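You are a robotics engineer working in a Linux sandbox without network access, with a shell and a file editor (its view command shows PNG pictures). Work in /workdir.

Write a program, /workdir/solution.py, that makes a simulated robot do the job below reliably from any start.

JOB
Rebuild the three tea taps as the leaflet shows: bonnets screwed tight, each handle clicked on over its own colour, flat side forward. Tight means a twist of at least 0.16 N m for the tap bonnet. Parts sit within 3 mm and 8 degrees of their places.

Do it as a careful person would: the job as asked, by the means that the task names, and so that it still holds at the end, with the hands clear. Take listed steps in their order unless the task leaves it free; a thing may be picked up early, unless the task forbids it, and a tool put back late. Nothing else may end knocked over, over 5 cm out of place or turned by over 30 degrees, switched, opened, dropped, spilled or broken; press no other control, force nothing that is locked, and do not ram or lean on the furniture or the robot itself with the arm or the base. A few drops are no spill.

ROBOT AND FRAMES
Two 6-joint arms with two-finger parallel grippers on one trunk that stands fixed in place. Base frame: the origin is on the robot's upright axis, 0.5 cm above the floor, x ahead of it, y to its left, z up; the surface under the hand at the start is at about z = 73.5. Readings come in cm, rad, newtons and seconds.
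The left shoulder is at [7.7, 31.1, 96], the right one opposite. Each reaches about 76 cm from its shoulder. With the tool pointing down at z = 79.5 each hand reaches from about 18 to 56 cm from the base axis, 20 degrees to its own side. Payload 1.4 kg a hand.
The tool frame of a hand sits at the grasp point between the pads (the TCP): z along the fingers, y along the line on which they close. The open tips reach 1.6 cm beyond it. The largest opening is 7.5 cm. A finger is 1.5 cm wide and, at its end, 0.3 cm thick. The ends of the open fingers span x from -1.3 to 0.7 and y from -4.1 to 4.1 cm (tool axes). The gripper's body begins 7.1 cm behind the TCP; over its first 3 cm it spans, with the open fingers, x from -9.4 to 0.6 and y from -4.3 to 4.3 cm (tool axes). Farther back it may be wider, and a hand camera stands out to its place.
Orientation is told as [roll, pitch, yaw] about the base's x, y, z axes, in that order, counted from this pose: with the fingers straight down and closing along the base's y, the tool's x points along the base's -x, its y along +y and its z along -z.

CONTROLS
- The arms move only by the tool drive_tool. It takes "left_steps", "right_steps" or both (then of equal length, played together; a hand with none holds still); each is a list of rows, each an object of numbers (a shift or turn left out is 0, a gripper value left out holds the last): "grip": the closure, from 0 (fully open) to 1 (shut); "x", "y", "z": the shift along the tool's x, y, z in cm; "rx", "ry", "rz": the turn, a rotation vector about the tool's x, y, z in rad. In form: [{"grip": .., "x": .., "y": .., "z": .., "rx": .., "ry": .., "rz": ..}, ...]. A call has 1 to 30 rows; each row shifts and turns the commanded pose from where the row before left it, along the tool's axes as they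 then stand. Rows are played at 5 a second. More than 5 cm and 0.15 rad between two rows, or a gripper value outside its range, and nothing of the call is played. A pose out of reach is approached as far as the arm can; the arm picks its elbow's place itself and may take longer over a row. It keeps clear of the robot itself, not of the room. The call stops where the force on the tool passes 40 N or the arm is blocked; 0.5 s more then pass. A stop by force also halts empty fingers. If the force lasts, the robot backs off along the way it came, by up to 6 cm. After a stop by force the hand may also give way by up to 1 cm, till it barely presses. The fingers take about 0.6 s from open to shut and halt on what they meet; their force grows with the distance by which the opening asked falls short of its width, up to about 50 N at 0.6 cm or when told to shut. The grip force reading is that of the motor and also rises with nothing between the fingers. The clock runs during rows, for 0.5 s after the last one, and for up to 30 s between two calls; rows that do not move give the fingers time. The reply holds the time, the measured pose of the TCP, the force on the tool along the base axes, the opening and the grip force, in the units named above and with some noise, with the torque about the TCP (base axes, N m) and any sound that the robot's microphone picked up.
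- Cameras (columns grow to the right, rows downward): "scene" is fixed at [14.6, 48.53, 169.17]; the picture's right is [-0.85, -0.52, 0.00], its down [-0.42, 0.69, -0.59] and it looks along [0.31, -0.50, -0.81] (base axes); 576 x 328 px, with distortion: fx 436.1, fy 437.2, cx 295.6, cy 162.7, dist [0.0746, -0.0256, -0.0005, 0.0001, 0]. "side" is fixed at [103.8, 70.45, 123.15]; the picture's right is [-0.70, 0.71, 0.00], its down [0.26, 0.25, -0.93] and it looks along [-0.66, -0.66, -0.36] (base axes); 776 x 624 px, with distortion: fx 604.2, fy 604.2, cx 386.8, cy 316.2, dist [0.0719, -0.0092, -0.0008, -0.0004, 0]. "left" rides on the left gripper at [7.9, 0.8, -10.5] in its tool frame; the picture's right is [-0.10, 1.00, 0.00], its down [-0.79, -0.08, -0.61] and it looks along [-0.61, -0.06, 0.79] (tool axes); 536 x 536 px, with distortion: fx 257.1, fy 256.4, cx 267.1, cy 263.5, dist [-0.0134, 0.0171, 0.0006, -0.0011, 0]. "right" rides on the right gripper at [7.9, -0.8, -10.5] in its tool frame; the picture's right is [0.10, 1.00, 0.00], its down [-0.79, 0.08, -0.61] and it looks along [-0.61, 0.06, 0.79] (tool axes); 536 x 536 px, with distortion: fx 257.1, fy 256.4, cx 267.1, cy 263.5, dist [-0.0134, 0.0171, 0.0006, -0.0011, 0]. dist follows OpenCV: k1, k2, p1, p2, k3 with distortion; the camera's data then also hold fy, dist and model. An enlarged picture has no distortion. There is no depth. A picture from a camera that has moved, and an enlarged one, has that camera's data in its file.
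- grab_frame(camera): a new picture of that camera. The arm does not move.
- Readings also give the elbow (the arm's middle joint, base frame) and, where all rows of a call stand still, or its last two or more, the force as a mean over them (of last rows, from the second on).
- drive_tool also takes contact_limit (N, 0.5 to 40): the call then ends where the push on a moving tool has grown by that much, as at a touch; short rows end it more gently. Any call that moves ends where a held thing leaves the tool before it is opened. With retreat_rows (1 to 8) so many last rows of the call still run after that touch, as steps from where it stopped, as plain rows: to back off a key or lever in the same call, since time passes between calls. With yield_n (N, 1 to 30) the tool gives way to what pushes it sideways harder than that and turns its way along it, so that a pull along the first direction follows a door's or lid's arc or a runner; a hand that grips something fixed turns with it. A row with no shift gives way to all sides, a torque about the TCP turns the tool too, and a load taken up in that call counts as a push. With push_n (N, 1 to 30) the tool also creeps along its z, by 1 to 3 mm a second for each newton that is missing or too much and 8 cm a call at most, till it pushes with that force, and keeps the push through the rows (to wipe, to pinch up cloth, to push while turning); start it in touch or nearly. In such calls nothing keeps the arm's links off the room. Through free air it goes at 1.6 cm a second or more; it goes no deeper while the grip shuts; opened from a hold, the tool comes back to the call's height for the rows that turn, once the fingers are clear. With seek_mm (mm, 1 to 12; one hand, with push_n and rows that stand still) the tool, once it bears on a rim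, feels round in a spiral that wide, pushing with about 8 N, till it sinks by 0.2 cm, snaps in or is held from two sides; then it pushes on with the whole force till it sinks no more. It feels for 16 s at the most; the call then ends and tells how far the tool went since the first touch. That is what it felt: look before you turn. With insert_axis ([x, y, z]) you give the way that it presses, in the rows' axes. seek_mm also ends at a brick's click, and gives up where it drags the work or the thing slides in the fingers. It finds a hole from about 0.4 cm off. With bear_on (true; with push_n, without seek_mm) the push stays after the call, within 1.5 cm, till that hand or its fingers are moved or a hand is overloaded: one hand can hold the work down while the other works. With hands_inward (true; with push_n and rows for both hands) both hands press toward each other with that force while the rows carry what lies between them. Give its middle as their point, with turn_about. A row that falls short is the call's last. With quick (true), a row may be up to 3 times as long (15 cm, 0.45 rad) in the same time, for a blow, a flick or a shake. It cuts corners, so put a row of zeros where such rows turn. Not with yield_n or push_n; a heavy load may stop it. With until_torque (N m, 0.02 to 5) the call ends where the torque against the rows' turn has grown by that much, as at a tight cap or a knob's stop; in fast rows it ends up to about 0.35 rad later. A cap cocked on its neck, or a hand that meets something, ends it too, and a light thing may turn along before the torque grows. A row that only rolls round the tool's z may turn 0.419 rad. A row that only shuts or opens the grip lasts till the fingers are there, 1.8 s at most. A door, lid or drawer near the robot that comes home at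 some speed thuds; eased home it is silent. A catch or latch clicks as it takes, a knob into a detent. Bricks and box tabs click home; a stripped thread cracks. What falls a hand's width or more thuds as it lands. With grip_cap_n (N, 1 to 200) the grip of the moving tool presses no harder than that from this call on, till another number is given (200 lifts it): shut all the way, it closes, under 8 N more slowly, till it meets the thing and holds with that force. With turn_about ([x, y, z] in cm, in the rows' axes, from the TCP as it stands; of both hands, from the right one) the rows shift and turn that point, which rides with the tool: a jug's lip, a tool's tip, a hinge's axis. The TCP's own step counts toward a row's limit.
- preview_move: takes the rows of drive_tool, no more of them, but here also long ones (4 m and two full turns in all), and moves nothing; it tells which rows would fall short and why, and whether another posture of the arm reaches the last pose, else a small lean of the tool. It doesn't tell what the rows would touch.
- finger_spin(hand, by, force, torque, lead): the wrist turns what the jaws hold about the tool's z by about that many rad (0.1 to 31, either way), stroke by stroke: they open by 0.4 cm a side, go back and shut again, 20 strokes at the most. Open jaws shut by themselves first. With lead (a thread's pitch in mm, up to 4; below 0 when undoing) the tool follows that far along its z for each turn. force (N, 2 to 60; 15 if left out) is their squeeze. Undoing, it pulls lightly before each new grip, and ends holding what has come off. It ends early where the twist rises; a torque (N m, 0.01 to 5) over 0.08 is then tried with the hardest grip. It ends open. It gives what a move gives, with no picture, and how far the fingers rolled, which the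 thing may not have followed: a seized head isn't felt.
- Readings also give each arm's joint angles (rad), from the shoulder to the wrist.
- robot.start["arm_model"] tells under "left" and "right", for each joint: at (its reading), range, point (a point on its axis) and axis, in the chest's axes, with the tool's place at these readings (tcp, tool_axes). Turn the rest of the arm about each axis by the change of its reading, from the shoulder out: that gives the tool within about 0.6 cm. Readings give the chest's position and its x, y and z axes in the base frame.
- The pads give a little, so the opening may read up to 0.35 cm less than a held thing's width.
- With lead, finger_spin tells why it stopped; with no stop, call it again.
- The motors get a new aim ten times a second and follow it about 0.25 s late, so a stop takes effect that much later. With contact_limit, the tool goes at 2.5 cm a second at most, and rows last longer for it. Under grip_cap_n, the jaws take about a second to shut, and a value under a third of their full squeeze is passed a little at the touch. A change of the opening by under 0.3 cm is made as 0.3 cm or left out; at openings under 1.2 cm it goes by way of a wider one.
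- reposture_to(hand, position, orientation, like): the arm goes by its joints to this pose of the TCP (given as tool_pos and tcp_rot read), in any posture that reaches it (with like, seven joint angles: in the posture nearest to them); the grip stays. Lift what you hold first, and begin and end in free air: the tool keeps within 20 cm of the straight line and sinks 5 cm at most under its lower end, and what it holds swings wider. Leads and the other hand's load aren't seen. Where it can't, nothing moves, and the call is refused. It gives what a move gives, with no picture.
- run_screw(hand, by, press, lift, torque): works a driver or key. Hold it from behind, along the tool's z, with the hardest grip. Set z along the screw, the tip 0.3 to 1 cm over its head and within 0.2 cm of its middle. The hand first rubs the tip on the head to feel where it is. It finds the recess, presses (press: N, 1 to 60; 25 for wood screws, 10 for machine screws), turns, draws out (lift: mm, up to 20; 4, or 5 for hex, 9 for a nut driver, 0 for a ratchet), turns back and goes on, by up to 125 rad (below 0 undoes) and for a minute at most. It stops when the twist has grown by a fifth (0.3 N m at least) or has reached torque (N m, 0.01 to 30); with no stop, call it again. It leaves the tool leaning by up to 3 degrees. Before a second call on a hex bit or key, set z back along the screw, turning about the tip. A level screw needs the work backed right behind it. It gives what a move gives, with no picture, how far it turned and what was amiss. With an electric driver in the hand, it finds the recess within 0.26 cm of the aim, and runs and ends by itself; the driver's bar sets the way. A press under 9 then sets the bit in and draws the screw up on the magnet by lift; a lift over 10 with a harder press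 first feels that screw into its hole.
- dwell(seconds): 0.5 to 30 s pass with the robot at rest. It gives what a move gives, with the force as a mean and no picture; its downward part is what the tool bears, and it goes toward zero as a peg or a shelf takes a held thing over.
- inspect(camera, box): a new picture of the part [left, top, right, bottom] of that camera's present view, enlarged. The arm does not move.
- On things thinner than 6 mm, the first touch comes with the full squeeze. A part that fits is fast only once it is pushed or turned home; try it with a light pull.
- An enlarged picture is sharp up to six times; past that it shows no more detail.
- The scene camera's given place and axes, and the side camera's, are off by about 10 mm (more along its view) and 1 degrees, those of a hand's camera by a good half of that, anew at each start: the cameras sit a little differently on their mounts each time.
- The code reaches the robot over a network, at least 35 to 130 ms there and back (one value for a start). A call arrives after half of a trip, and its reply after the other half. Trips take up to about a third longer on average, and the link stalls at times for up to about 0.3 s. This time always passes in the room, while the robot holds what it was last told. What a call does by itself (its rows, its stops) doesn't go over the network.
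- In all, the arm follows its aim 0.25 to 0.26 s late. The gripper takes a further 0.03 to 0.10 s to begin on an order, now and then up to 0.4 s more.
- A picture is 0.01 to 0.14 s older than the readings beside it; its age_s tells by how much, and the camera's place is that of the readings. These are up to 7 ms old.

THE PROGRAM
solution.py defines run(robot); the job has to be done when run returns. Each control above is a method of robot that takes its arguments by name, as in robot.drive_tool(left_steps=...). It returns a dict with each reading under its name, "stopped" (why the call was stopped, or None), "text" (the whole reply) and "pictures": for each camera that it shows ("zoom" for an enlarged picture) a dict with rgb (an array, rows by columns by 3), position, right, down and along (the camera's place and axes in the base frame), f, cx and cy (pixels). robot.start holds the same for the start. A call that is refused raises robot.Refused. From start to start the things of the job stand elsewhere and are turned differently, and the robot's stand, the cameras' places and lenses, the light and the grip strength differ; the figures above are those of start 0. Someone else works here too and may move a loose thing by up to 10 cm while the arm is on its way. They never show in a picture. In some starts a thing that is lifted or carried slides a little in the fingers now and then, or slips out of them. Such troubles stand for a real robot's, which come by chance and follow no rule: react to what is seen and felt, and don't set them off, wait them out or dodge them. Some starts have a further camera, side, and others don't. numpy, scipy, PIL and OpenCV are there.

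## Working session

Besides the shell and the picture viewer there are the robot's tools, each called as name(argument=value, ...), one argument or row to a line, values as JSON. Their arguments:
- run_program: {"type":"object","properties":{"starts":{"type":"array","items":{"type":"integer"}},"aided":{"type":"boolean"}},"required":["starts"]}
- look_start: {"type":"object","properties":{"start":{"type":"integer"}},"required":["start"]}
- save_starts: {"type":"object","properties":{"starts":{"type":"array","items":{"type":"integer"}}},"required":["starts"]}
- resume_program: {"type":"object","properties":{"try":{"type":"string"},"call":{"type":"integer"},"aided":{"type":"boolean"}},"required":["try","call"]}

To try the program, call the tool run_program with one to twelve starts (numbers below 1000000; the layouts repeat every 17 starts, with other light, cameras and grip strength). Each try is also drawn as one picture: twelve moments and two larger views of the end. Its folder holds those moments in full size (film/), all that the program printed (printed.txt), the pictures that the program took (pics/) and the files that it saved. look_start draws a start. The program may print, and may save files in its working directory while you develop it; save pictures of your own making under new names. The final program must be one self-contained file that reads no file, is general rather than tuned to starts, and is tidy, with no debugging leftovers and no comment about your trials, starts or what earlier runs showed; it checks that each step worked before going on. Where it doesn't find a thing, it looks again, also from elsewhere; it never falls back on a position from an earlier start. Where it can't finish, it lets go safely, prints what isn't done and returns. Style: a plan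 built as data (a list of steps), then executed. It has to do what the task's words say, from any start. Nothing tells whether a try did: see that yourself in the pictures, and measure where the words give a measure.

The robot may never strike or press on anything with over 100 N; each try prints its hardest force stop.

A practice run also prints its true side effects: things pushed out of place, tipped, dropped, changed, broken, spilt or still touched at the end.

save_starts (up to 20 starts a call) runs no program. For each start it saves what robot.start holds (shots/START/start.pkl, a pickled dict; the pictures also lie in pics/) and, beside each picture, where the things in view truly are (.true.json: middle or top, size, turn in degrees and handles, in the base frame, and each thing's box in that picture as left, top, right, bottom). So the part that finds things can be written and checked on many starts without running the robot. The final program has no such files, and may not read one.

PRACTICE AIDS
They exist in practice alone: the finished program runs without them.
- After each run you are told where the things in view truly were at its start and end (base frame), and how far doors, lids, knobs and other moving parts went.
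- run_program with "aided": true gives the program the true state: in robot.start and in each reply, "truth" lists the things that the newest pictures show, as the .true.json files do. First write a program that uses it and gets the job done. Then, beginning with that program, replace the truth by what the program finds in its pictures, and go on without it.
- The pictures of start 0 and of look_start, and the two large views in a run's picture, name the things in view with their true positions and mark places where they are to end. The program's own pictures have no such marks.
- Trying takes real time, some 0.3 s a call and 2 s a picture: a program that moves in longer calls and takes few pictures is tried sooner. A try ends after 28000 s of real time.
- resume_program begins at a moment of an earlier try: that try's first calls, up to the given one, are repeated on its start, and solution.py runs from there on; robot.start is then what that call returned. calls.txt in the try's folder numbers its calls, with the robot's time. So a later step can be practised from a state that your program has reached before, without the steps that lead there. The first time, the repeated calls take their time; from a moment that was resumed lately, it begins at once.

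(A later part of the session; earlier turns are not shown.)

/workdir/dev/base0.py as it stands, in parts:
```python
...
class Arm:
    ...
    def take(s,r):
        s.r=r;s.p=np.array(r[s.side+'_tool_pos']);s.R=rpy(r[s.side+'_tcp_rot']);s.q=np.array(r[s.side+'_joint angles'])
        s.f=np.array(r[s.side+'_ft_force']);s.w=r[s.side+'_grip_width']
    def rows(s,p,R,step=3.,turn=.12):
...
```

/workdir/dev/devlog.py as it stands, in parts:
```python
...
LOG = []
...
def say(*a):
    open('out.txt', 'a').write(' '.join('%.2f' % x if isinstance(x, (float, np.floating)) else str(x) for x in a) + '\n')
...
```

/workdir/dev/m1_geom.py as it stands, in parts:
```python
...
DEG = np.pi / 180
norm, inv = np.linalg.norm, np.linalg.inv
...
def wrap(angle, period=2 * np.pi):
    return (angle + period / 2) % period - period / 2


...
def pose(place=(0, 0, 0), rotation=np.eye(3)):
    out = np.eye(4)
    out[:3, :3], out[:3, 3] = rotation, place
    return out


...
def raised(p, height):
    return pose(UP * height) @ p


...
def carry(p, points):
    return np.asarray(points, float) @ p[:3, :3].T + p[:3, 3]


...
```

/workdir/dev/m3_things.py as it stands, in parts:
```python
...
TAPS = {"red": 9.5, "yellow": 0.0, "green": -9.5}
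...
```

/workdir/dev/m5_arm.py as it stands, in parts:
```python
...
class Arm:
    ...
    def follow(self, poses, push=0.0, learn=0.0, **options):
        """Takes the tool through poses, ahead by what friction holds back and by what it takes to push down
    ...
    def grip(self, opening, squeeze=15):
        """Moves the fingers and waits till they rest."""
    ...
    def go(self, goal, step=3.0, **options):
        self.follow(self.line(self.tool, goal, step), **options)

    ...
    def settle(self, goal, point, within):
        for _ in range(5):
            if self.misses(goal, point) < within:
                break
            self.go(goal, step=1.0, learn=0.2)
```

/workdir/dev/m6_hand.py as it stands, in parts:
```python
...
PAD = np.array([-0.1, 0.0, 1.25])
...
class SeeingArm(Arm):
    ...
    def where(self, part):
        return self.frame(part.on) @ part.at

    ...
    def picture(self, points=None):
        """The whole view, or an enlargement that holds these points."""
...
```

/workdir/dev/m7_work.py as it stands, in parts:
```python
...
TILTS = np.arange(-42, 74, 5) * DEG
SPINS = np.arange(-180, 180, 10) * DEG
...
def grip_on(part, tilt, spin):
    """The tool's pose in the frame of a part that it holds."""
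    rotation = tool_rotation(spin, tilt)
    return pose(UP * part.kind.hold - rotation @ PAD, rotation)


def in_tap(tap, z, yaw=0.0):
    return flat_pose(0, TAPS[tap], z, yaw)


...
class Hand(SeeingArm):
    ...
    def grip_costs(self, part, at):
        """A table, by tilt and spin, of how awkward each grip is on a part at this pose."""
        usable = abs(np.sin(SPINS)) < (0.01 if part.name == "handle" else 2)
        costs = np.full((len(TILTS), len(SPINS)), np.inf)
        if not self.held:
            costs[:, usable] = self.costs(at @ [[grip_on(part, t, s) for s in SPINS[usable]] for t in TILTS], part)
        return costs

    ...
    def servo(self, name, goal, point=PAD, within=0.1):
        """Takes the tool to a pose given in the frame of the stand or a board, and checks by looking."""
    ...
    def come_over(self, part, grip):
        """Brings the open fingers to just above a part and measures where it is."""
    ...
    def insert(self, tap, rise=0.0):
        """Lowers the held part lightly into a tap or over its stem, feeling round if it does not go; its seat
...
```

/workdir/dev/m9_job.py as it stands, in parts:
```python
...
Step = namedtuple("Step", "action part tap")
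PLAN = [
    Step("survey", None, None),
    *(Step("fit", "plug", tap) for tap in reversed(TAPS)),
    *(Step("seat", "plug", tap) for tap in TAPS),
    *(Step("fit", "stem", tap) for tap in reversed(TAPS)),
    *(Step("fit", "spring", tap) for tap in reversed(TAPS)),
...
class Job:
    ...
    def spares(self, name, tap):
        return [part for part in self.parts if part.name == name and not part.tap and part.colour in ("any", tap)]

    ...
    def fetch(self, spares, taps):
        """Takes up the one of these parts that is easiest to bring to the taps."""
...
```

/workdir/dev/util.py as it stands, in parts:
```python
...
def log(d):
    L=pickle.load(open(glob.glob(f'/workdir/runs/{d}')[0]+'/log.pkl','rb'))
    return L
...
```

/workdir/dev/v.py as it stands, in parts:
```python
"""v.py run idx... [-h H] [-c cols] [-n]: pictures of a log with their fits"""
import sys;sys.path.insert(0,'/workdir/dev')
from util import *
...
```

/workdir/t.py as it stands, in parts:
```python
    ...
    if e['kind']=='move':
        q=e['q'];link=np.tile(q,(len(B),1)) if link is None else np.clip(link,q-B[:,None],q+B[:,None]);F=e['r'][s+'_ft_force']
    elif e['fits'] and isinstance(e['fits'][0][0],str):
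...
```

run_program(
  starts=[102,103,104,105,106,107],
  aided=true,
)

```text
start 102: the program ran to its end; ended at 1171 s after 1043 calls; force stops 0; side effects: none; picture: runs/016_start102/film.png
truly, at the start (base frame, cm): rubber seat plug middle [45.0, 25.1, 75.4], turned -89.0 degrees; white stem middle [51.0, 25.2, 76.1], turned -89.0 degrees; steel spring middle [57.0, 25.2, 75.4], turned -89.0 degrees; rubber seat plug middle [45.1, 19.6, 75.4], turned -89.0 degrees; white stem middle [51.1, 19.7, 76.1], turned -89.0 degrees; steel spring middle [57.1, 19.7, 75.4], turned -89.0 degrees; rubber seat plug middle [45.1, 14.1, 75.4], turned -89.0 degrees; white stem middle [51.1, 14.2, 76.1], turned -89.0 degrees; steel spring middle [57.1, 14.2, 75.4], turned -89.0 degrees; tap bonnet middle [50.8, -27.1, 75.5], turned -61.0 degrees; red tap handle middle [61.7, -27.3, 77.2], turned -61.0 degrees; tap bonnet middle [53.4, -31.9, 75.5], turned -61.0 degrees; yellow tap handle middle [64.4, -32.1, 77.2], turned -61.0 degrees; tap bonnet middle [56.0, -36.7, 75.5], turned -61.0 degrees; green tap handle middle [59.1, -22.5, 77.2], turned -61.0 degrees; kitchen roll middle [60.6, 46.2, 84.7], turned -91.0 degrees
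truly, at the end (base frame, cm): rubber seat plug middle [50.3, -3.7, 81.2], turned -119.0 degrees; white stem middle [48.0, -20.7, 74.0], turned -175.0 degrees; steel spring middle [29.2, -5.4, 74.0], turned -55.0 degrees; rubber seat plug middle [50.1, -13.2, 81.2], turned -110.0 degrees; white stem middle [50.3, -3.7, 83.9], turned -109.0 degrees; steel spring middle [50.1, -13.2, 83.5], turned -130.0 degrees; rubber seat plug middle [47.8, 15.5, 75.4], turned -88.0 degrees; white stem middle [50.1, -13.2, 83.9], turned -113.0 degrees; steel spring middle [50.3, -3.6, 83.5], turned -109.0 degrees; tap bonnet middle [50.3, -3.7, 83.6], turned -30.0 degrees; red tap handle middle [61.7, -27.3, 77.2], turned -61.0 degrees; tap bonnet middle [50.1, -13.2, 83.6], turned -30.0 degrees; yellow tap handle middle [50.3, -3.7, 88.3], turned -92.0 degrees; tap bonnet middle [56.1, -36.7, 75.5], turned -61.0 degrees; green tap handle middle [50.1, -13.2, 88.3], turned -91.0 degrees; blue drain board middle [51.0, 19.7, 73.8], turned -89.0 degrees
no spare
Not done: 8

start 103: the program ran to its end; ended at 1155 s after 1055 calls; force stops 0; side effects: none; picture: runs/016_start103/film.png
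truly, at the start (base frame, cm): rubber seat plug middle [46.1, 24.6, 76.1], turned -95.0 degrees; white stem middle [52.1, 24.1, 76.8], turned -95.0 degrees; steel spring middle [58.0, 23.5, 76.1], turned -95.0 degrees; rubber seat plug middle [45.6, 19.2, 76.1], turned -95.0 degrees; white stem middle [51.5, 18.6, 76.8], turned -95.0 degrees; steel spring middle [57.5, 18.0, 76.1], turned -95.0 degrees; rubber seat plug middle [45.0, 13.7, 76.1], turned -95.0 degrees; white stem middle [51.0, 13.1, 76.8], turned -95.0 degrees; steel spring middle [57.0, 12.6, 76.1], turned -95.0 degrees; tap bonnet middle [39.4, -31.0, 76.2], turned -115.0 degrees; red tap handle middle [45.7, -40.0, 77.9], turned -115.0 degrees; tap bonnet middle [37.1, -36.0, 76.2], turned -115.0 degrees; yellow tap handle middle [43.3, -45.0, 77.9], turned -115.0 degrees; tap bonnet middle [34.7, -41.0, 76.2], turned -115.0 degrees; green tap handle middle [48.0, -35.0, 77.9], turned -115.0 degrees; blue peg board middle [41.6, -38.1, 74.8], turned -115.0 degrees
truly, at the end (base frame, cm): rubber seat plug middle [50.9, -8.4, 81.9], turned -125.0 degrees; white stem middle [50.9, -8.5, 84.6], turned -135.0 degrees; steel spring middle [49.6, -18.0, 84.2], turned -154.0 degrees; rubber seat plug middle [52.0, 1.0, 81.9], turned -116.0 degrees; white stem middle [52.0, 1.0, 84.6], turned -117.0 degrees; steel spring middle [46.7, -26.1, 74.7], turned -121.0 degrees; rubber seat plug middle [49.7, -18.0, 81.9], turned -136.0 degrees; white stem middle [49.7, -18.0, 84.6], turned -119.0 degrees; steel spring middle [50.9, -8.5, 84.2], turned -115.0 degrees; tap bonnet middle [50.8, -8.5, 84.3], turned -108.0 degrees; red tap handle middle [45.6, -40.0, 77.9], turned -115.0 degrees; tap bonnet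 middle [49.7, -17.9, 84.3], turned -118.0 degrees; yellow tap handle middle [50.8, -8.5, 89.0], turned -98.0 degrees; tap bonnet middle [34.7, -41.0, 76.2], turned -115.0 degrees; green tap handle middle [49.7, -17.9, 89.0], turned -97.0 degrees; blue peg board middle [41.5, -38.1, 74.8], turned -115.0 degrees
no spare
Not done: 5

start 104: the program ran to its end; ended at 1165 s after 1012 calls; force stops 0; side effects: none; picture: runs/016_start104/film.png
truly, at the start (base frame, cm): rubber seat plug middle [45.9, 28.8, 75.7], turned -92.0 degrees; white stem middle [51.9, 28.6, 76.4], turned -92.0 degrees; steel spring middle [57.9, 28.5, 75.7], turned -92.0 degrees; rubber seat plug middle [45.7, 23.3, 75.7], turned -92.0 degrees; white stem middle [51.7, 23.1, 76.4], turned -92.0 degrees; steel spring middle [57.7, 23.0, 75.7], turned -92.0 degrees; rubber seat plug middle [45.6, 17.8, 75.7], turned -92.0 degrees; white stem middle [51.6, 17.6, 76.4], turned -92.0 degrees; steel spring middle [57.6, 17.5, 75.7], turned -92.0 degrees; tap bonnet middle [54.0, -26.2, 75.8], turned -103.0 degrees; red tap handle middle [62.0, -33.7, 77.5], turned -103.0 degrees; tap bonnet middle [52.7, -31.6, 75.8], turned -103.0 degrees; yellow tap handle middle [60.7, -39.1, 77.5], turned -103.0 degrees; tap bonnet middle [51.5, -37.0, 75.8], turned -103.0 degrees; green tap handle middle [63.2, -28.4, 77.5], turned -103.0 degrees; kitchen roll middle [62.7, 43.0, 85.0], turned -93.0 degrees
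truly, at the end (base frame, cm): rubber seat plug middle [50.8, -6.5, 81.6], turned -133.0 degrees; white stem middle [51.8, -6.3, 84.0], turned -125.0 degrees; steel spring middle [50.3, -16.0, 83.9], turned -146.0 degrees; rubber seat plug middle [51.3, 3.0, 81.5], turned -123.0 degrees; white stem middle [51.3, 3.0, 84.2], turned -116.0 degrees; steel spring middle [51.5, -6.3, 83.9], turned -113.0 degrees; rubber seat plug middle [50.4, -15.9, 81.6], turned -134.0 degrees; white stem middle [50.3, -15.9, 84.2], turned -121.0 degrees; steel spring middle [51.3, 3.0, 83.8], turned -116.0 degrees; tap bonnet middle [50.4, -15.9, 83.9], turned -87.0 degrees; red tap handle middle [51.3, 3.0, 88.6], turned -93.0 degrees; tap bonnet middle [51.3, 3.0, 83.9], turned -49.0 degrees; yellow tap handle middle [60.7, -39.1, 77.5], turned -103.0 degrees; tap bonnet middle [51.4, -37.0, 75.8], turned -103.0 degrees; green tap handle middle [50.4, -15.9, 88.6], turned -93.0 degrees; blue drain board middle [51.7, 23.2, 74.1], turned -92.0 degrees
no spare
Not done: 5

start 105: the program ran to its end; ended at 1476 s after 1319 calls; force stops 0; side effects: none; picture: runs/016_start105/film.png
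truly, at the start (base frame, cm): rubber seat plug middle [42.5, 34.6, 76.2], turned -90.0 degrees; white stem middle [48.5, 34.7, 76.8], turned -90.0 degrees; steel spring middle [54.5, 34.7, 76.2], turned -90.0 degrees; rubber seat plug middle [42.5, 29.1, 76.2], turned -90.0 degrees; white stem middle [48.5, 29.2, 76.8], turned -90.0 degrees; steel spring middle [54.5, 29.2, 76.2], turned -90.0 degrees; rubber seat plug middle [42.5, 23.6, 76.2], turned -90.0 degrees; white stem middle [48.5, 23.7, 76.8], turned -90.0 degrees; steel spring middle [54.5, 23.7, 76.2], turned -90.0 degrees; tap bonnet middle [55.1, -22.3, 76.3], turned -52.0 degrees; red tap handle middle [66.0, -20.8, 78.0], turned -52.0 degrees; tap bonnet middle [58.5, -26.7, 76.3], turned -52.0 degrees; yellow tap handle middle [69.3, -25.1, 78.0], turned -52.0 degrees; tap bonnet middle [61.8, -31.0, 76.3], turned -52.0 degrees; green tap handle middle [62.6, -16.5, 78.0], turned -52.0 degrees; kitchen roll middle [53.5, 54.5, 85.5], turned -83.0 degrees
truly, at the end (base frame, cm): rubber seat plug middle [51.3, -5.8, 82.0], turned -161.0 degrees; white stem middle [51.3, -5.8, 84.6], turned -139.0 degrees; steel spring middle [50.1, 3.6, 84.3], turned -137.0 degrees; rubber seat plug middle [50.1, 3.7, 82.0], turned -123.0 degrees; white stem middle [50.1, 3.7, 84.6], turned -133.0 degrees; steel spring middle [51.2, -5.9, 84.3], turned -150.0 degrees; rubber seat plug middle [49.0, 13.1, 82.0], turned -96.0 degrees; white stem middle [49.0, 13.1, 84.6], turned -103.0 degrees; steel spring middle [49.0, 13.2, 84.3], turned -111.0 degrees; tap bonnet middle [49.0, 13.1, 84.3], turned -6.0 degrees; red tap handle middle [49.0, 13.1, 89.1], turned -83.0 degrees; tap bonnet middle [50.1, 3.7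, 84.3], turned -17.0 degrees; yellow tap handle middle [50.1, 3.7, 89.1], turned -84.0 degrees; tap bonnet middle [51.3, -5.8, 84.3], turned -10.0 degrees; green tap handle middle [51.3, -5.8, 89.1], turned -84.0 degrees; blue drain board middle [48.5, 29.2, 74.6], turned -90.0 degrees
Not done: 0

start 106: the program ran to its end; ended at 1151 s after 1034 calls; force stops 0; side effects: none; picture: runs/016_start106/film.png
truly, at the start (base frame, cm): rubber seat plug middle [44.4, 37.3, 77.0], turned -79.0 degrees; white stem middle [50.3, 38.4, 77.7], turned -79.0 degrees; steel spring middle [56.2, 39.6, 77.0], turned -79.0 degrees; rubber seat plug middle [45.5, 31.9, 77.0], turned -79.0 degrees; white stem middle [51.3, 33.0, 77.7], turned -79.0 degrees; steel spring middle [57.2, 34.2, 77.0], turned -79.0 degrees; rubber seat plug middle [46.5, 26.5, 77.0], turned -79.0 degrees; white stem middle [52.4, 27.6, 77.7], turned -79.0 degrees; steel spring middle [58.3, 28.8, 77.0], turned -79.0 degrees; tap bonnet middle [43.3, -18.2, 77.1], turned -71.0 degrees; red tap handle middle [54.0, -20.3, 78.8], turned -71.0 degrees; tap bonnet middle [45.1, -23.4, 77.1], turned -71.0 degrees; yellow tap handle middle [55.9, -25.5, 78.8], turned -71.0 degrees; tap bonnet middle [46.9, -28.6, 77.1], turned -71.0 degrees; green tap handle middle [52.2, -15.1, 78.8], turned -71.0 degrees; kitchen roll middle [54.7, 55.2, 86.3], turned -83.0 degrees
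truly, at the end (base frame, cm): rubber seat plug middle [49.9, 13.9, 82.8], turned -114.0 degrees; white stem middle [40.8, 24.2, 75.6], turned -128.0 degrees; steel spring middle [34.2, 6.0, 75.8], turned 133.0 degrees; rubber seat plug middle [50.9, 4.5, 82.8], turned -113.0 degrees; white stem middle [50.9, 4.5, 85.5], turned -123.0 degrees; steel spring middle [50.9, 4.5, 85.1], turned -128.0 degrees; rubber seat plug middle [52.0, -5.0, 82.8], turned -106.0 degrees; white stem middle [52.0, -5.0, 85.5], turned -128.0 degrees; steel spring middle [52.0, -4.9, 85.1], turned -124.0 degrees; tap bonnet middle [43.3, -18.2, 77.1], turned -71.0 degrees; red tap handle middle [54.0, -20.3, 78.8], turned -71.0 degrees; tap bonnet middle [52.0, -5.0, 85.1], turned -14.0 degrees; yellow tap handle middle [51.0, 4.5, 89.9], turned -84.0 degrees; tap bonnet middle [51.0, 4.5, 85.1], turned 5.0 degrees; green tap handle middle [52.0, -5.0, 89.9], turned -84.0 degrees; blue drain board middle [51.3, 33.0, 75.4], turned -79.0 degrees
no spare
Not done: 5

start 107: the program ran to its end; ended at 960 s after 855 calls; force stops 0; side effects: none; picture: runs/016_start107/film.png
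truly, at the start (base frame, cm): rubber seat plug middle [47.6, 31.9, 76.7], turned -85.0 degrees; white stem middle [53.5, 32.4, 77.3], turned -85.0 degrees; steel spring middle [59.5, 33.0, 76.7], turned -85.0 degrees; rubber seat plug middle [48.1, 26.4, 76.7], turned -85.0 degrees; white stem middle [54.0, 27.0, 77.3], turned -85.0 degrees; steel spring middle [60.0, 27.5, 76.7], turned -85.0 degrees; rubber seat plug middle [48.6, 20.9, 76.7], turned -85.0 degrees; white stem middle [54.6, 21.5, 77.3], turned -85.0 degrees; steel spring middle [60.5, 22.1, 76.7], turned -85.0 degrees; tap bonnet middle [42.3, -24.4, 76.8], turned -100.0 degrees; red tap handle middle [50.7, -31.4, 78.5], turned -100.0 degrees; tap bonnet middle [41.4, -29.8, 76.8], turned -100.0 degrees; yellow tap handle middle [49.8, -36.8, 78.5], turned -100.0 degrees; tap bonnet middle [40.5, -35.2, 76.8], turned -100.0 degrees; green tap handle middle [51.7, -26.0, 78.5], turned -100.0 degrees; kitchen roll middle [55.3, 48.6, 86.0], turned -87.0 degrees
truly, at the end (base frame, cm): rubber seat plug middle [48.8, -1.9, 82.5], turned -133.0 degrees; white stem middle [48.8, -1.9, 85.1], turned -142.0 degrees; steel spring middle [49.4, -11.3, 84.8], turned -148.0 degrees; rubber seat plug middle [51.2, 21.2, 76.7], turned -80.0 degrees; white stem middle [49.3, -11.3, 85.1], turned -122.0 degrees; steel spring middle [48.7, -1.8, 84.8], turned -116.0 degrees; rubber seat plug middle [49.3, -11.4, 82.5], turned -108.0 degrees; white stem middle [54.6, 21.5, 77.3], turned -85.0 degrees; steel spring middle [60.5, 22.1, 76.7], turned -85.0 degrees; tap bonnet middle [48.8, -1.9, 84.8], turned -96.0 degrees; red tap handle middle [50.7, -31.4, 78.5], turned -100.0 degrees; tap bonnet middle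 [49.3, -11.4, 84.8], turned -109.0 degrees; yellow tap handle middle [48.8, -1.9, 89.6], turned -87.0 degrees; tap bonnet middle [40.4, -35.2, 76.8], turned -100.0 degrees; green tap handle middle [49.4, -16.4, 76.1], turned -75.0 degrees; blue peg board middle [46.3, -30.7, 75.4], turned -100.0 degrees
no spare
no spare
Not done: 10
```

```bash
cd /workdir && python3 dev/brief.py '016*' +TROUBLE +'!!' | grep -v -E '#[23]|click' | cut -c1-520
```

```text
== 016_start102
10 fit plug green: FETCH right 2 [38. 50.] .50 e.01 TROUBLE 15 the plug is not where it was
116 fit plug red: TROUBLE 115 no spare
116 fit plug red #1: TROUBLE 121 no spare
277 fit spring green: FETCH left 6 [43. -10.] .48 e.50 e.54 e.54 e.55 LOWERED 0 0 9.91 e.46 e.30 TROUBLE 318 the stem did not stay in the green tap
319 fit spring green #1: LOST stem [.01 -9.48 8.98] SCENE 334 FETCH left 5 [43. -30.] .62 e.64 e.30 e.70 e.78 LOWERED 0 0 8.97 e.35 e.83 NOW [-.01 -.05 8.9 ] 0 -19 e.10 TROUBLE 381 the spring did not stay in the green tap
== 016_start103
357 fit spring yellow: FETCH left 7 [43. -10.] .38 e.50 e.49 e.50 e.54 LOWERED 0 0 10.32 e.43 !! thud e.77 NOW [-.07 .14 8.93] 0 -40 e.09 TROUBLE 394 the spring did not stay in the yellow tap
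471 fit spring red: TROUBLE 470 no spare
471 fit spring red #1: TROUBLE 476 no spare
== 016_start104
360 fit spring yellow: FETCH left 7 [38. -10.] .32 e.53 e.48 e.51 e.46 LOWERED 0 0 10.22 e.38 e.13 TROUBLE 405 the stem did not stay in the yellow tap
406 fit spring yellow #1: LOST stem [-.03 .03 9.05] SCENE 420 TROUBLE 432 no spare
== 016_start105
== 016_start106
427 fit spring red: FETCH left 6 [23. .] .10 e.53 e.53 e.55 e.58 LOWERED 0 0 10.52 e.44 !! thud, thud e.24 TROUBLE 471 the stem did not stay in the red tap
472 fit spring red #1: LOST stem [-.01 9.5 9.03] SCENE 486 TROUBLE 498 no spare
== 016_start107
50 fit plug yellow: FETCH left 1 [28. -10.] .32 e.01 TROUBLE 54 the plug is not where it was
117 fit plug red: TROUBLE 116 no spare
117 fit plug red #1: TROUBLE 122 no spare
796 fit handle green: FETCH right 12 [23. .] .15 e.43 e.43 !!stopped in row 7 (right hand): the held thing left the tool; the comma TROUBLE 809 the handle slipped out of the fingers
810 fit handle green #1: LOST handle [1.41 -14.35 12.45] SCENE 824 TROUBLE 836 no spare
```

```bash
cd /workdir && export OMP_NUM_THREADS=1 && cat > dev/track.py <<'EOF'
"""track.py RUN first last name... : true places (stand frame of the moving hand) of parts near the pads"""
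import sys;sys.path.insert(0,'/workdir/dev')
from v import *
L=log(sys.argv[1]);a,b=int(sys.argv[2]),int(sys.argv[3]);pl={}
for i,e in enumerate(L[:b+1]):
    if e['kind']=='pic' and 'stand' in e['places']: pl[e['side']]=e['places']['stand']
    if i<a or e['kind']=='scene': continue
    T=(e.get('truth') or e.get('r',{}).get('truth') or []);S=inv(pl[e['side']]);pad=carry(e['read']@e['skew'],(-.1,0,1.25))
    s='%d %s pad %s'%(i,e['kind'][0],carry(S,pad).round(2))
    if e['kind']=='move': r=e['r'];s+=' w%.2f F%s t%.1f'%(r[e['side']+'_grip_width'],np.round(r[e['side']+'_ft_force']).astype(int),r['time'])
    for t in T:
        if any(n in t['name'] for n in sys.argv[4:]) and norm(pad-t['centre'])<8: s+=' | %s %s %s'%(t['name'].split()[-1][:3],np.array(t['centre']),t['tilt'])
    print(re.sub(' +',' ',s))
EOF
python3 dev/track.py 016_start106 458 470 stem spring; python3 dev/track.py 016_start103 384 393 stem spring; python3 dev/v.py 016_start106 466 471 016_start103 389 394 016_start104 401 405 016_start102 314 318 -h 300 -c 4 -n
```

```text
458 m pad [ 0.03 9.46 13.26] w1.46 F[0 0 2] t469.4 | ste [49.9 13.9 85.5] 0 | spr [49.9 13.9 87.9] 0
459 m pad [ 0.06 9.44 13.02] w1.46 F[ 0 -1 1] t470.2 | ste [49.9 13.9 85.5] 0 | spr [50. 13.9 87.6] 0
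460 m pad [ 0.11 9.42 12.73] w1.46 F[ 0 -1 1] t471.2 | ste [49.9 13.9 85.5] 0 | spr [50. 13.9 87.3] 0
461 m pad [ 0.09 9.43 12.57] w1.46 F[-1 0 1] t472.0 | ste [49.9 13.9 85.5] 0 | spr [50. 13.9 87.2] 0
462 m pad [ 0.01 9.47 12.31] w1.46 F[0 0 0] t472.8 | ste [49.9 13.9 85.5] 0 | spr [49.9 13.9 86.9] 0
463 m pad [ 0. 9.48 12.07] w1.46 F[0 0 1] t473.6 | ste [49.9 13.9 85.5] 0 | spr [49.9 13.9 86.7] 0
464 m pad [ 0.07 9.45 11.78] w1.46 F[ 1 -1 1] t474.6 | ste [49.9 13.9 85.5] 0 | spr [50. 13.9 86.3] 0
465 m pad [ 0.08 9.46 11.81] w1.46 F[-2 1 0] t475.4 | ste [49.9 13.9 85.5] 0 | spr [50. 13.9 86.4] 0
466 p pad [ 0.08 9.46 11.81] | ste [49.9 13.9 85.5] 0 | spr [50. 13.9 86.4] 0
467 p pad [ 0.11 9.45 11.79] | ste [49.9 13.9 85.5] 1 | spr [50.1 13.8 86.4] 0
468 m pad [ 0.15 9.43 11.8 ] w3.08 F[-1 1 0] t476.9
469 m pad [ 0.23 9.39 15.21] w3.08 F[-1 1 -1] t478.7
470 p pad [ 0.23 9.39 15.21]
384 m pad [ 0.28 0.08 13.6 ] w1.44 F[1 0 0] t409.2 | ste [50.9 -8.4 84.6] 3 | spr [51.1 -8.4 86.9] 1
385 m pad [-0.19 0.38 12.73] w1.44 F[ 0 -1 1] t410.0 | ste [50.7 -8.2 84.7] 7 | spr [50.7 -8. 86.1] 2
386 m pad [-0.14 0.23 11.9 ] w1.44 F[-2 0 1] t410.9 | ste [50.7 -8.2 84.6] 5 | spr [50.7 -8.2 85.2] 1
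387 m pad [-0.14 0.2 11.94] w1.44 F[-2 0 -1] t411.6 | ste [50.7 -8.2 84.6] 6 | spr [50.7 -8.2 85.2] 1
388 p pad [-0.14 0.2 11.94] | ste [50.7 -8.2 84.6] 6 | spr [50.7 -8.2 85.2] 1
389 p pad [-0.1 0.28 11.89] | ste [50.7 -8.2 84.6] 6 | spr [50.7 -8.2 85.2] 1
390 m pad [-0.05 0.25 11.97] w3.04 F[0 0 0] t413.6 | ste [50.8 -8.4 84.6] 0
391 m pad [-0.05 0.26 15.17] w3.04 F[-1 1 -1] t415.4 | ste [50.8 -8.4 84.6] 0
392 p pad [-0.05 0.26 15.17] | ste [50.8 -8.4 84.6] 0
393 p pad [-0.08 0.26 15.1 ] | ste [50.8 -8.4 84.6] 0
```

View /workdir/tmp/a.png

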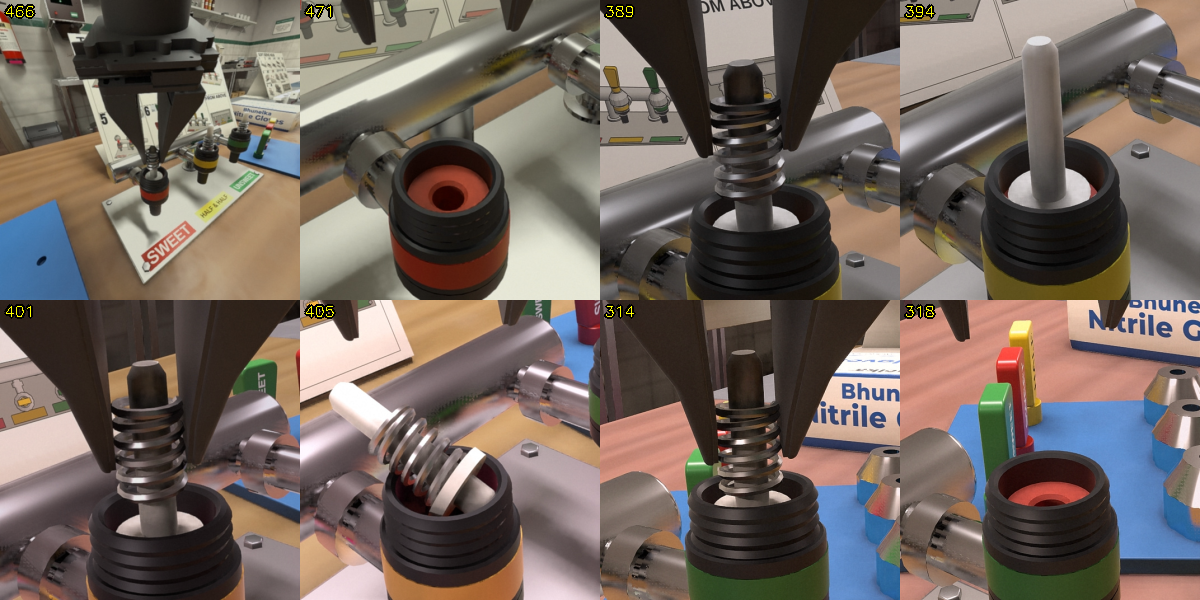

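```bash
cd /workdir && export OMP_NUM_THREADS=1 && cat > dev/x5.py <<'EOF'
PLAN[:] = [s for s in PLAN if s.action == 'survey'] + [Step(a, p, t) for t in TAPS for a, p in (('fit', 'plug'), ('seat', 'plug'), ('fit', 'stem'), ('cycle', 'spring'))]
ATTEMPTS = 2
def dev_lost(*a): pass
def tr(name, spot):
    T = [t for t in LOG[-1]['r'].get('truth') or [] if name in t['name'] and norm(spot - t['centre']) < 4]
    return T[0] if T else None
def cycle(self, name, tap):
    hand = self.fetch(self.spares(name, tap), [tap]); part = hand.held
    goal = hand.insert(tap); G = hand.places['stand'] @ goal
    part.on, part.at, part.tap = 'stand', in_tap(tap, 9.3), tap
    spot = carry(hand.places['stand'], (0, TAPS[tap], 10.5))
    for mode in 'B' * 10 + 'C' * 8 + 'A' * 8:
        w = hand.opening; f = lambda: '%.2f/%.0f' % (hand.opening, LOG[-1]['r'][hand.side + '_gripper_force']); o = [f()]
        if mode == 'B':
            hand.follow([hand.tool], opening=0, grip_cap_n=1.5); o.append(f())
            hand.follow([hand.tool], opening=w + 0.35, grip_cap_n=1.5); o.append(f())
            hand.grip(3.1, 5); o.append(f())
        else:
            hand.grip(3.1, 10 if mode == 'C' else 15)
        hand.picture()
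        hand.go(raised(G, 0.1), step=0.3); hand.settle(raised(G, 0.1), PAD, 0.12)
        a, b = tr('stem', spot), tr('spring', spot)
        ok = a and b and a['tilt'] < 12
        say('CYC', mode, *o, 'ok' if ok else 'FLUNG')
        if not ok: break
        hand.grip(0, 10)
        hand.go(raised(G, 1.1), step=0.3)
    hand.grip(3.1, 2); hand.go(raised(G, 5), step=0.5)
Job.cycle = cycle
EOF
python3 dev/build.py x5.py
```

```text
(no output)
```

run_program(
  starts=[103,104,106],
  aided=true,
)

```text
start 103: the program ran to its end; ended at 774 s after 737 calls; force stops 0; side effects: none; picture: runs/017_start103/film.png
truly, at the start (base frame, cm): rubber seat plug middle [46.1, 24.6, 76.1], turned -95.0 degrees; white stem middle [52.1, 24.1, 76.8], turned -95.0 degrees; steel spring middle [58.0, 23.5, 76.1], turned -95.0 degrees; rubber seat plug middle [45.6, 19.2, 76.1], turned -95.0 degrees; white stem middle [51.5, 18.6, 76.8], turned -95.0 degrees; steel spring middle [57.5, 18.0, 76.1], turned -95.0 degrees; rubber seat plug middle [45.0, 13.7, 76.1], turned -95.0 degrees; white stem middle [51.0, 13.1, 76.8], turned -95.0 degrees; steel spring middle [57.0, 12.6, 76.1], turned -95.0 degrees; tap bonnet middle [39.4, -31.0, 76.2], turned -115.0 degrees; red tap handle middle [45.7, -40.0, 77.9], turned -115.0 degrees; tap bonnet middle [37.1, -36.0, 76.2], turned -115.0 degrees; yellow tap handle middle [43.3, -45.0, 77.9], turned -115.0 degrees; tap bonnet middle [34.7, -41.0, 76.2], turned -115.0 degrees; green tap handle middle [48.0, -35.0, 77.9], turned -115.0 degrees; blue peg board middle [41.6, -38.1, 74.8], turned -115.0 degrees
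truly, at the end (base frame, cm): rubber seat plug middle [51.9, 0.9, 82.0], turned -136.0 degrees; white stem middle [51.9, 1.0, 84.6], turned 14.0 degrees; steel spring middle [51.9, 1.0, 84.3], turned -173.0 degrees; rubber seat plug middle [49.6, -17.9, 82.0], turned -130.0 degrees; white stem middle [52.8, -7.3, 75.2], turned -151.0 degrees; steel spring middle [50.0, -5.5, 75.2], turned 56.0 degrees; rubber seat plug middle [50.8, -8.5, 81.9], turned -103.0 degrees; white stem middle [50.2, -18.3, 84.3], turned -126.0 degrees; steel spring middle [50.0, -18.1, 84.3], turned 119.0 degrees; tap bonnet middle [39.4, -31.0, 76.2], turned -115.0 degrees; red tap handle middle [45.7, -40.0, 77.9], turned -115.0 degrees; tap bonnet middle [37.1, -36.0, 76.2], turned -115.0 degrees; yellow tap handle middle [43.3, -45.0, 77.9], turned -115.0 degrees; tap bonnet middle [34.7, -41.0, 76.2], turned -115.0 degrees; green tap handle middle [48.0, -35.0, 77.9], turned -115.0 degrees; blue peg board middle [41.6, -38.1, 74.8], turned -115.0 degrees
Not done: 0

start 104: the program ran to its end; ended at 810 s after 784 calls; force stops 0; side effects: none; picture: runs/017_start104/film.png
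truly, at the start (base frame, cm): rubber seat plug middle [45.9, 28.8, 75.7], turned -92.0 degrees; white stem middle [51.9, 28.6, 76.4], turned -92.0 degrees; steel spring middle [57.9, 28.5, 75.7], turned -92.0 degrees; rubber seat plug middle [45.7, 23.3, 75.7], turned -92.0 degrees; white stem middle [51.7, 23.1, 76.4], turned -92.0 degrees; steel spring middle [57.7, 23.0, 75.7], turned -92.0 degrees; rubber seat plug middle [45.6, 17.8, 75.7], turned -92.0 degrees; white stem middle [51.6, 17.6, 76.4], turned -92.0 degrees; steel spring middle [57.6, 17.5, 75.7], turned -92.0 degrees; tap bonnet middle [54.0, -26.2, 75.8], turned -103.0 degrees; red tap handle middle [62.0, -33.7, 77.5], turned -103.0 degrees; tap bonnet middle [52.7, -31.6, 75.8], turned -103.0 degrees; yellow tap handle middle [60.7, -39.1, 77.5], turned -103.0 degrees; tap bonnet middle [51.5, -37.0, 75.8], turned -103.0 degrees; green tap handle middle [63.2, -28.4, 77.5], turned -103.0 degrees; kitchen roll middle [62.7, 43.0, 85.0], turned -93.0 degrees
truly, at the end (base frame, cm): rubber seat plug middle [51.3, 3.0, 81.6], turned -123.0 degrees; white stem middle [70.3, -23.9, 74.3], turned 14.0 degrees; steel spring middle [34.7, 1.4, 74.3], turned 63.0 degrees; rubber seat plug middle [50.4, -16.0, 81.6], turned -118.0 degrees; white stem middle [52.5, -9.0, 74.8], turned -178.0 degrees; steel spring middle [36.1, -38.5, 74.3], turned -123.0 degrees; rubber seat plug middle [50.8, -6.5, 81.6], turned -103.0 degrees; white stem middle [49.8, -15.1, 84.0], turned 10.0 degrees; steel spring middle [49.9, -15.4, 83.9], turned -110.0 degrees; tap bonnet middle [54.0, -26.2, 75.8], turned -103.0 degrees; red tap handle middle [62.0, -33.7, 77.5], turned -103.0 degrees; tap bonnet middle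 [52.7, -31.6, 75.8], turned -103.0 degrees; yellow tap handle middle [60.7, -39.1, 77.5], turned -103.0 degrees; tap bonnet middle [51.5, -37.0, 75.8], turned -103.0 degrees; green tap handle middle [63.2, -28.4, 77.5], turned -103.0 degrees; blue drain board middle [51.7, 23.1, 74.1], turned -92.0 degrees
Not done: 0

start 106: the program ran to its end; ended at 446 s after 404 calls; force stops 0; side effects: none; picture: runs/017_start106/film.png
truly, at the start (base frame, cm): rubber seat plug middle [44.4, 37.3, 77.0], turned -79.0 degrees; white stem middle [50.3, 38.4, 77.7], turned -79.0 degrees; steel spring middle [56.2, 39.6, 77.0], turned -79.0 degrees; rubber seat plug middle [45.5, 31.9, 77.0], turned -79.0 degrees; white stem middle [51.3, 33.0, 77.7], turned -79.0 degrees; steel spring middle [57.2, 34.2, 77.0], turned -79.0 degrees; rubber seat plug middle [46.5, 26.5, 77.0], turned -79.0 degrees; white stem middle [52.4, 27.6, 77.7], turned -79.0 degrees; steel spring middle [58.3, 28.8, 77.0], turned -79.0 degrees; tap bonnet middle [43.3, -18.2, 77.1], turned -71.0 degrees; red tap handle middle [54.0, -20.3, 78.8], turned -71.0 degrees; tap bonnet middle [45.1, -23.4, 77.1], turned -71.0 degrees; yellow tap handle middle [55.9, -25.5, 78.8], turned -71.0 degrees; tap bonnet middle [46.9, -28.6, 77.1], turned -71.0 degrees; green tap handle middle [52.2, -15.1, 78.8], turned -71.0 degrees; kitchen roll middle [54.7, 55.2, 86.3], turned -83.0 degrees
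truly, at the end (base frame, cm): rubber seat plug middle [48.6, 31.7, 77.0], turned -83.0 degrees; white stem middle [50.3, 38.4, 77.7], turned -79.0 degrees; steel spring middle [56.2, 39.6, 77.0], turned -79.0 degrees; rubber seat plug middle [49.9, 13.9, 82.8], turned -128.0 degrees; white stem middle [47.3, 1.7, 75.8], turned 113.0 degrees; steel spring middle [42.8, 15.1, 75.6], turned -34.0 degrees; rubber seat plug middle [50.9, 4.4, 82.8], turned -93.0 degrees; white stem middle [53.0, 11.4, 76.1], turned -105.0 degrees; steel spring middle [53.0, 11.5, 76.1], turned -102.0 degrees; tap bonnet middle [43.3, -18.2, 77.1], turned -71.0 degrees; red tap handle middle [54.0, -20.3, 78.8], turned -71.0 degrees; tap bonnet middle [45.1, -23.4, 77.1], turned -71.0 degrees; yellow tap handle middle [55.9, -25.5, 78.8], turned -71.0 degrees; tap bonnet middle [46.9, -28.6, 77.1], turned -71.0 degrees; green tap handle middle [52.2, -15.1, 78.8], turned -71.0 degrees; blue drain board middle [51.3, 33.0, 75.4], turned -79.0 degrees
no spare
Not done: 4
```

```bash
cd /workdir && for d in runs/017*; do echo; echo == $d; grep CYC $d/out.txt | head -2; grep -E '^(CYC|STEP.*cycle|TROUBLE)' $d/out.txt | awk '{ if ($1=="STEP") printf "\n%s:", $7; else if ($1=="CYC") printf " %s%s", $2, ($NF=="ok"?"":"!"); else printf " [%s]", $0 }'; done
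```

```text
== runs/017_start103
CYC B 1.46/15 1.50/6 1.80/0 3.10/0 ok
CYC B 1.46/14 1.50/6 1.80/0 3.10/0 ok

red: B B B B B B B B B B C C C C C C C C A A A A A A A A
yellow: B!
green: B B!
== runs/017_start104
CYC B 1.47/10 1.50/6 1.60/0 3.10/0 ok
CYC B 1.47/14 1.50/6 1.79/0 3.10/0 ok

red: B B B B B B B B B B C C C C C C C C A!
yellow: B B B B B!
green: B B B!
== runs/017_start106
CYC B 1.46/9 1.48/6 1.73/0 3.14/0 ok
CYC B 1.46/12 1.48/6 1.60/0 3.10/0 ok

red: B B B B B B B B B B C C C C C C!
yellow: B B B! [TROUBLE 390 the plug is not where it was] [TROUBLE 396 no spare]
```

```bash
cd /workdir && export OMP_NUM_THREADS=1 && grep '"spring": Kind' dev/old/r011/m3_things.py; cat > tmp/t2.py <<'EOF'
import sys;sys.path.insert(0,'/workdir/dev')
from v import *
for d in sorted(glob.glob('/workdir/runs/01[167]*')):
    L=log(d.split('/')[-1]);pl={};out=[]
    def tr(e,n,spot):
        T=[t for t in (e.get('truth') or e.get('r',{}).get('truth') or []) if n in t['name'] and norm(spot-t['centre'])<4.5]
        return T[0] if T else None
    prev=None
    for i,e in enumerate(L):
        if e['kind']=='pic' and 'stand' in e['places']: pl[e['side']]=e['places']['stand']
        if e['kind']!='move': continue
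        w=e['r'][e['side']+'_grip_width']
        if prev is not None and prev['side']==e['side'] and 1.35<pw<1.53 and w>1.56:
            T=prev['read']@prev['skew'];pad=carry(T,(-.1,0,1.25));q=carry(inv(pl[e['side']]),pad)
            a,b=tr(prev,'stem',pad),tr(prev,'spring',pad)
            if a and b:
                res=[(tr(L[j],'stem',pad),tr(L[j],'spring',pad)) for j in (i,i+2)]
                bad=[not(x and y and x['tilt']<12) for x,y in res]
                out.append('%.1f/t%d%s'%(b['centre'][2]-a['centre'][2]+.3,a['tilt'],' BAD%d%d'%tuple(bad) if any(bad) else '/y%d'%abs(wrap(res[1][0]['yaw']-a['yaw'],360))))
        prev,pw=e,w
    if out: print(d[-12:],' '.join(out))
EOF
python3 tmp/t2.py
```

```text
    "spring": Kind("drain board", 6.0, 1.5, 3.1, 1.4, 10, 13.0, 9.45, 9.3),
s/011_start0 0.0/t4 BAD11 -0.1/t14/y0 0.3/t0/y0
s/011_start1 -0.1/t2/y0
/011_start15 -0.0/t0/y0 0.1/t0/y0
016_start102 0.5/t5 BAD11 1.2/t3/y1 0.7/t7/y0
016_start103 0.7/t6/y1 0.9/t6 BAD11 0.5/t7/y1
016_start104 0.6/t6/y0 0.9/t0 BAD11 0.8/t0/y0
016_start105 0.7/t7/y2 1.0/t0/y0 0.9/t6/y1
016_start106 1.1/t2/y0 0.9/t5/y1 1.2/t0 BAD11
016_start107 0.5/t7/y0 1.1/t5/y0
017_start103 0.5/t6/y0 0.7/t0/y0 0.5/t1/y4 0.6/t0/y0 0.5/t4/y0 0.0/t0/y0 0.6/t2/y128 0.6/t3/y6 0.1/t1/y0 0.6/t1/y0 0.5/t6/y0 0.5/t5/y0 0.3/t7/y0 0.4/t4/y1 0.6/t7/y0 0.8/t1/y0 0.6/t6/y0 0.7/t1/y0 0.4/t3/y6 0.6/t6/y0 0.4/t1/y0 0.4/t5/y0 0.5/t1/y0 0.4/t3/y0 0.5/t7/y1 0.3/t1/y0 0.4/t6/y0 0.9/t5 BAD11 0.9/t7/y0 0.7/t0 BAD11
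017_start104 1.0/t3/y0 0.7/t0/y0 0.4/t0/y0 0.8/t0/y0 0.9/t0/y1 0.8/t3/y1 0.6/t0/y0 0.5/t0/y1 0.6/t0/y0 0.8/t0/y0 0.4/t0/y0 0.5/t1/y0 0.5/t5/y0 0.6/t0/y0 0.5/t0/y0 0.4/t6/y0 0.7/t0/y0 0.4/t6/y0 0.4/t5 BAD11 0.6/t7/y0 0.6/t0/y0 0.5/t0/y0 0.3/t6/y1 0.8/t0 BAD11 0.6/t6/y0 -0.1/t0/y0 0.0/t3 BAD11
017_start106 1.2/t0/y1 0.7/t2/y0 -0.0/t0/y0 0.7/t0/y0 0.7/t0/y0 -0.0/t0/y0 0.8/t0/y0 -0.1/t0/y0 0.7/t0/y0 0.7/t1/y0 -0.0/t0/y0 0.5/t0/y1 1.2/t7/y2 0.0/t0/y0 0.6/t0/y0 1.0/t2 BAD11 1.1/t0/y4 0.8/t0/y0 1.3/t2 BAD11
```

```bash
cd /workdir && export OMP_NUM_THREADS=1 && cat > dev/x5.py <<'EOF'
PLAN[:] = [s for s in PLAN if s.action == 'survey'] + [Step('cycle', 'spring', t) for t in TAPS]
ATTEMPTS = 1
def dev_lost(*a): pass
def tr(name, spot):
    e = LOG[-1]
    T = [t for t in e.get('truth') or e.get('r', {}).get('truth') or [] if name in t['name'] and norm(spot - t['centre']) < 3.5]
    return T[0] if T else None
def cycle(self, name, tap):
    k = list(TAPS).index(tap); hand = self.hands[0]; part = self.parts[6 + k]
    group = max(t['centre'][1] for t in self.robot.start['truth'] if 'plug' in t['name']) > 30
    mode = [['base', 'pos', 'cap3'], ['tips', 'deep', 'cap40']][group][k]
    part.kind = part.kind._replace(hold={'tips': 1.9, 'deep': 0.65}.get(mode, 1.4))
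    row = np.argmin(abs(TILTS - 38 * DEG))
    grip = grip_on(part, TILTS[row], SPINS[hand.grip_costs(part, hand.where(part))[row].argmin()] if np.isfinite(hand.grip_costs(part, hand.where(part))[row].min()) else 0)
    hand.come_over(part, grip)
    hand.go(raised(hand.where(part) @ grip, 0.1), step=0.6, learn=0.3)
    hand.servo(part.on, part.at @ grip)
    spot = carry(hand.where(part), part.middle); W = hand.where(part); c0 = np.array(tr('spring', spot)['centre']); d = np.zeros(3)
    for n in range(16):
        G = pose(d) @ W @ grip
        hand.settle(raised(G, 0.05), PAD, 0.12)
        hand.grip(1.2 if mode == 'pos' else 0, {'cap3': 3, 'cap40': 40}.get(mode, 10))
        hand.go(raised(hand.tool, 0.15))
        w = hand.opening; a = tr('spring', spot)
        hand.grip(3.1)
        hand.picture(); b = tr('spring', spot)
        if not (a and b) or b['tilt'] > 20:
            say('CYC', mode, w, 'FLUNG'); break
        say('CYC', mode, w, '%.1f/%d' % (norm(np.subtract(a['centre'], b['centre'])[:2]), abs(wrap(a['yaw'] - b['yaw'], 360))))
        d = (b['centre'] - c0) * (1, 1, 0)
    hand.go(raised(hand.tool, 5), step=0.5)
Job.cycle = cycle
EOF
python3 dev/build.py x5.py
```

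```text
(no output)
```

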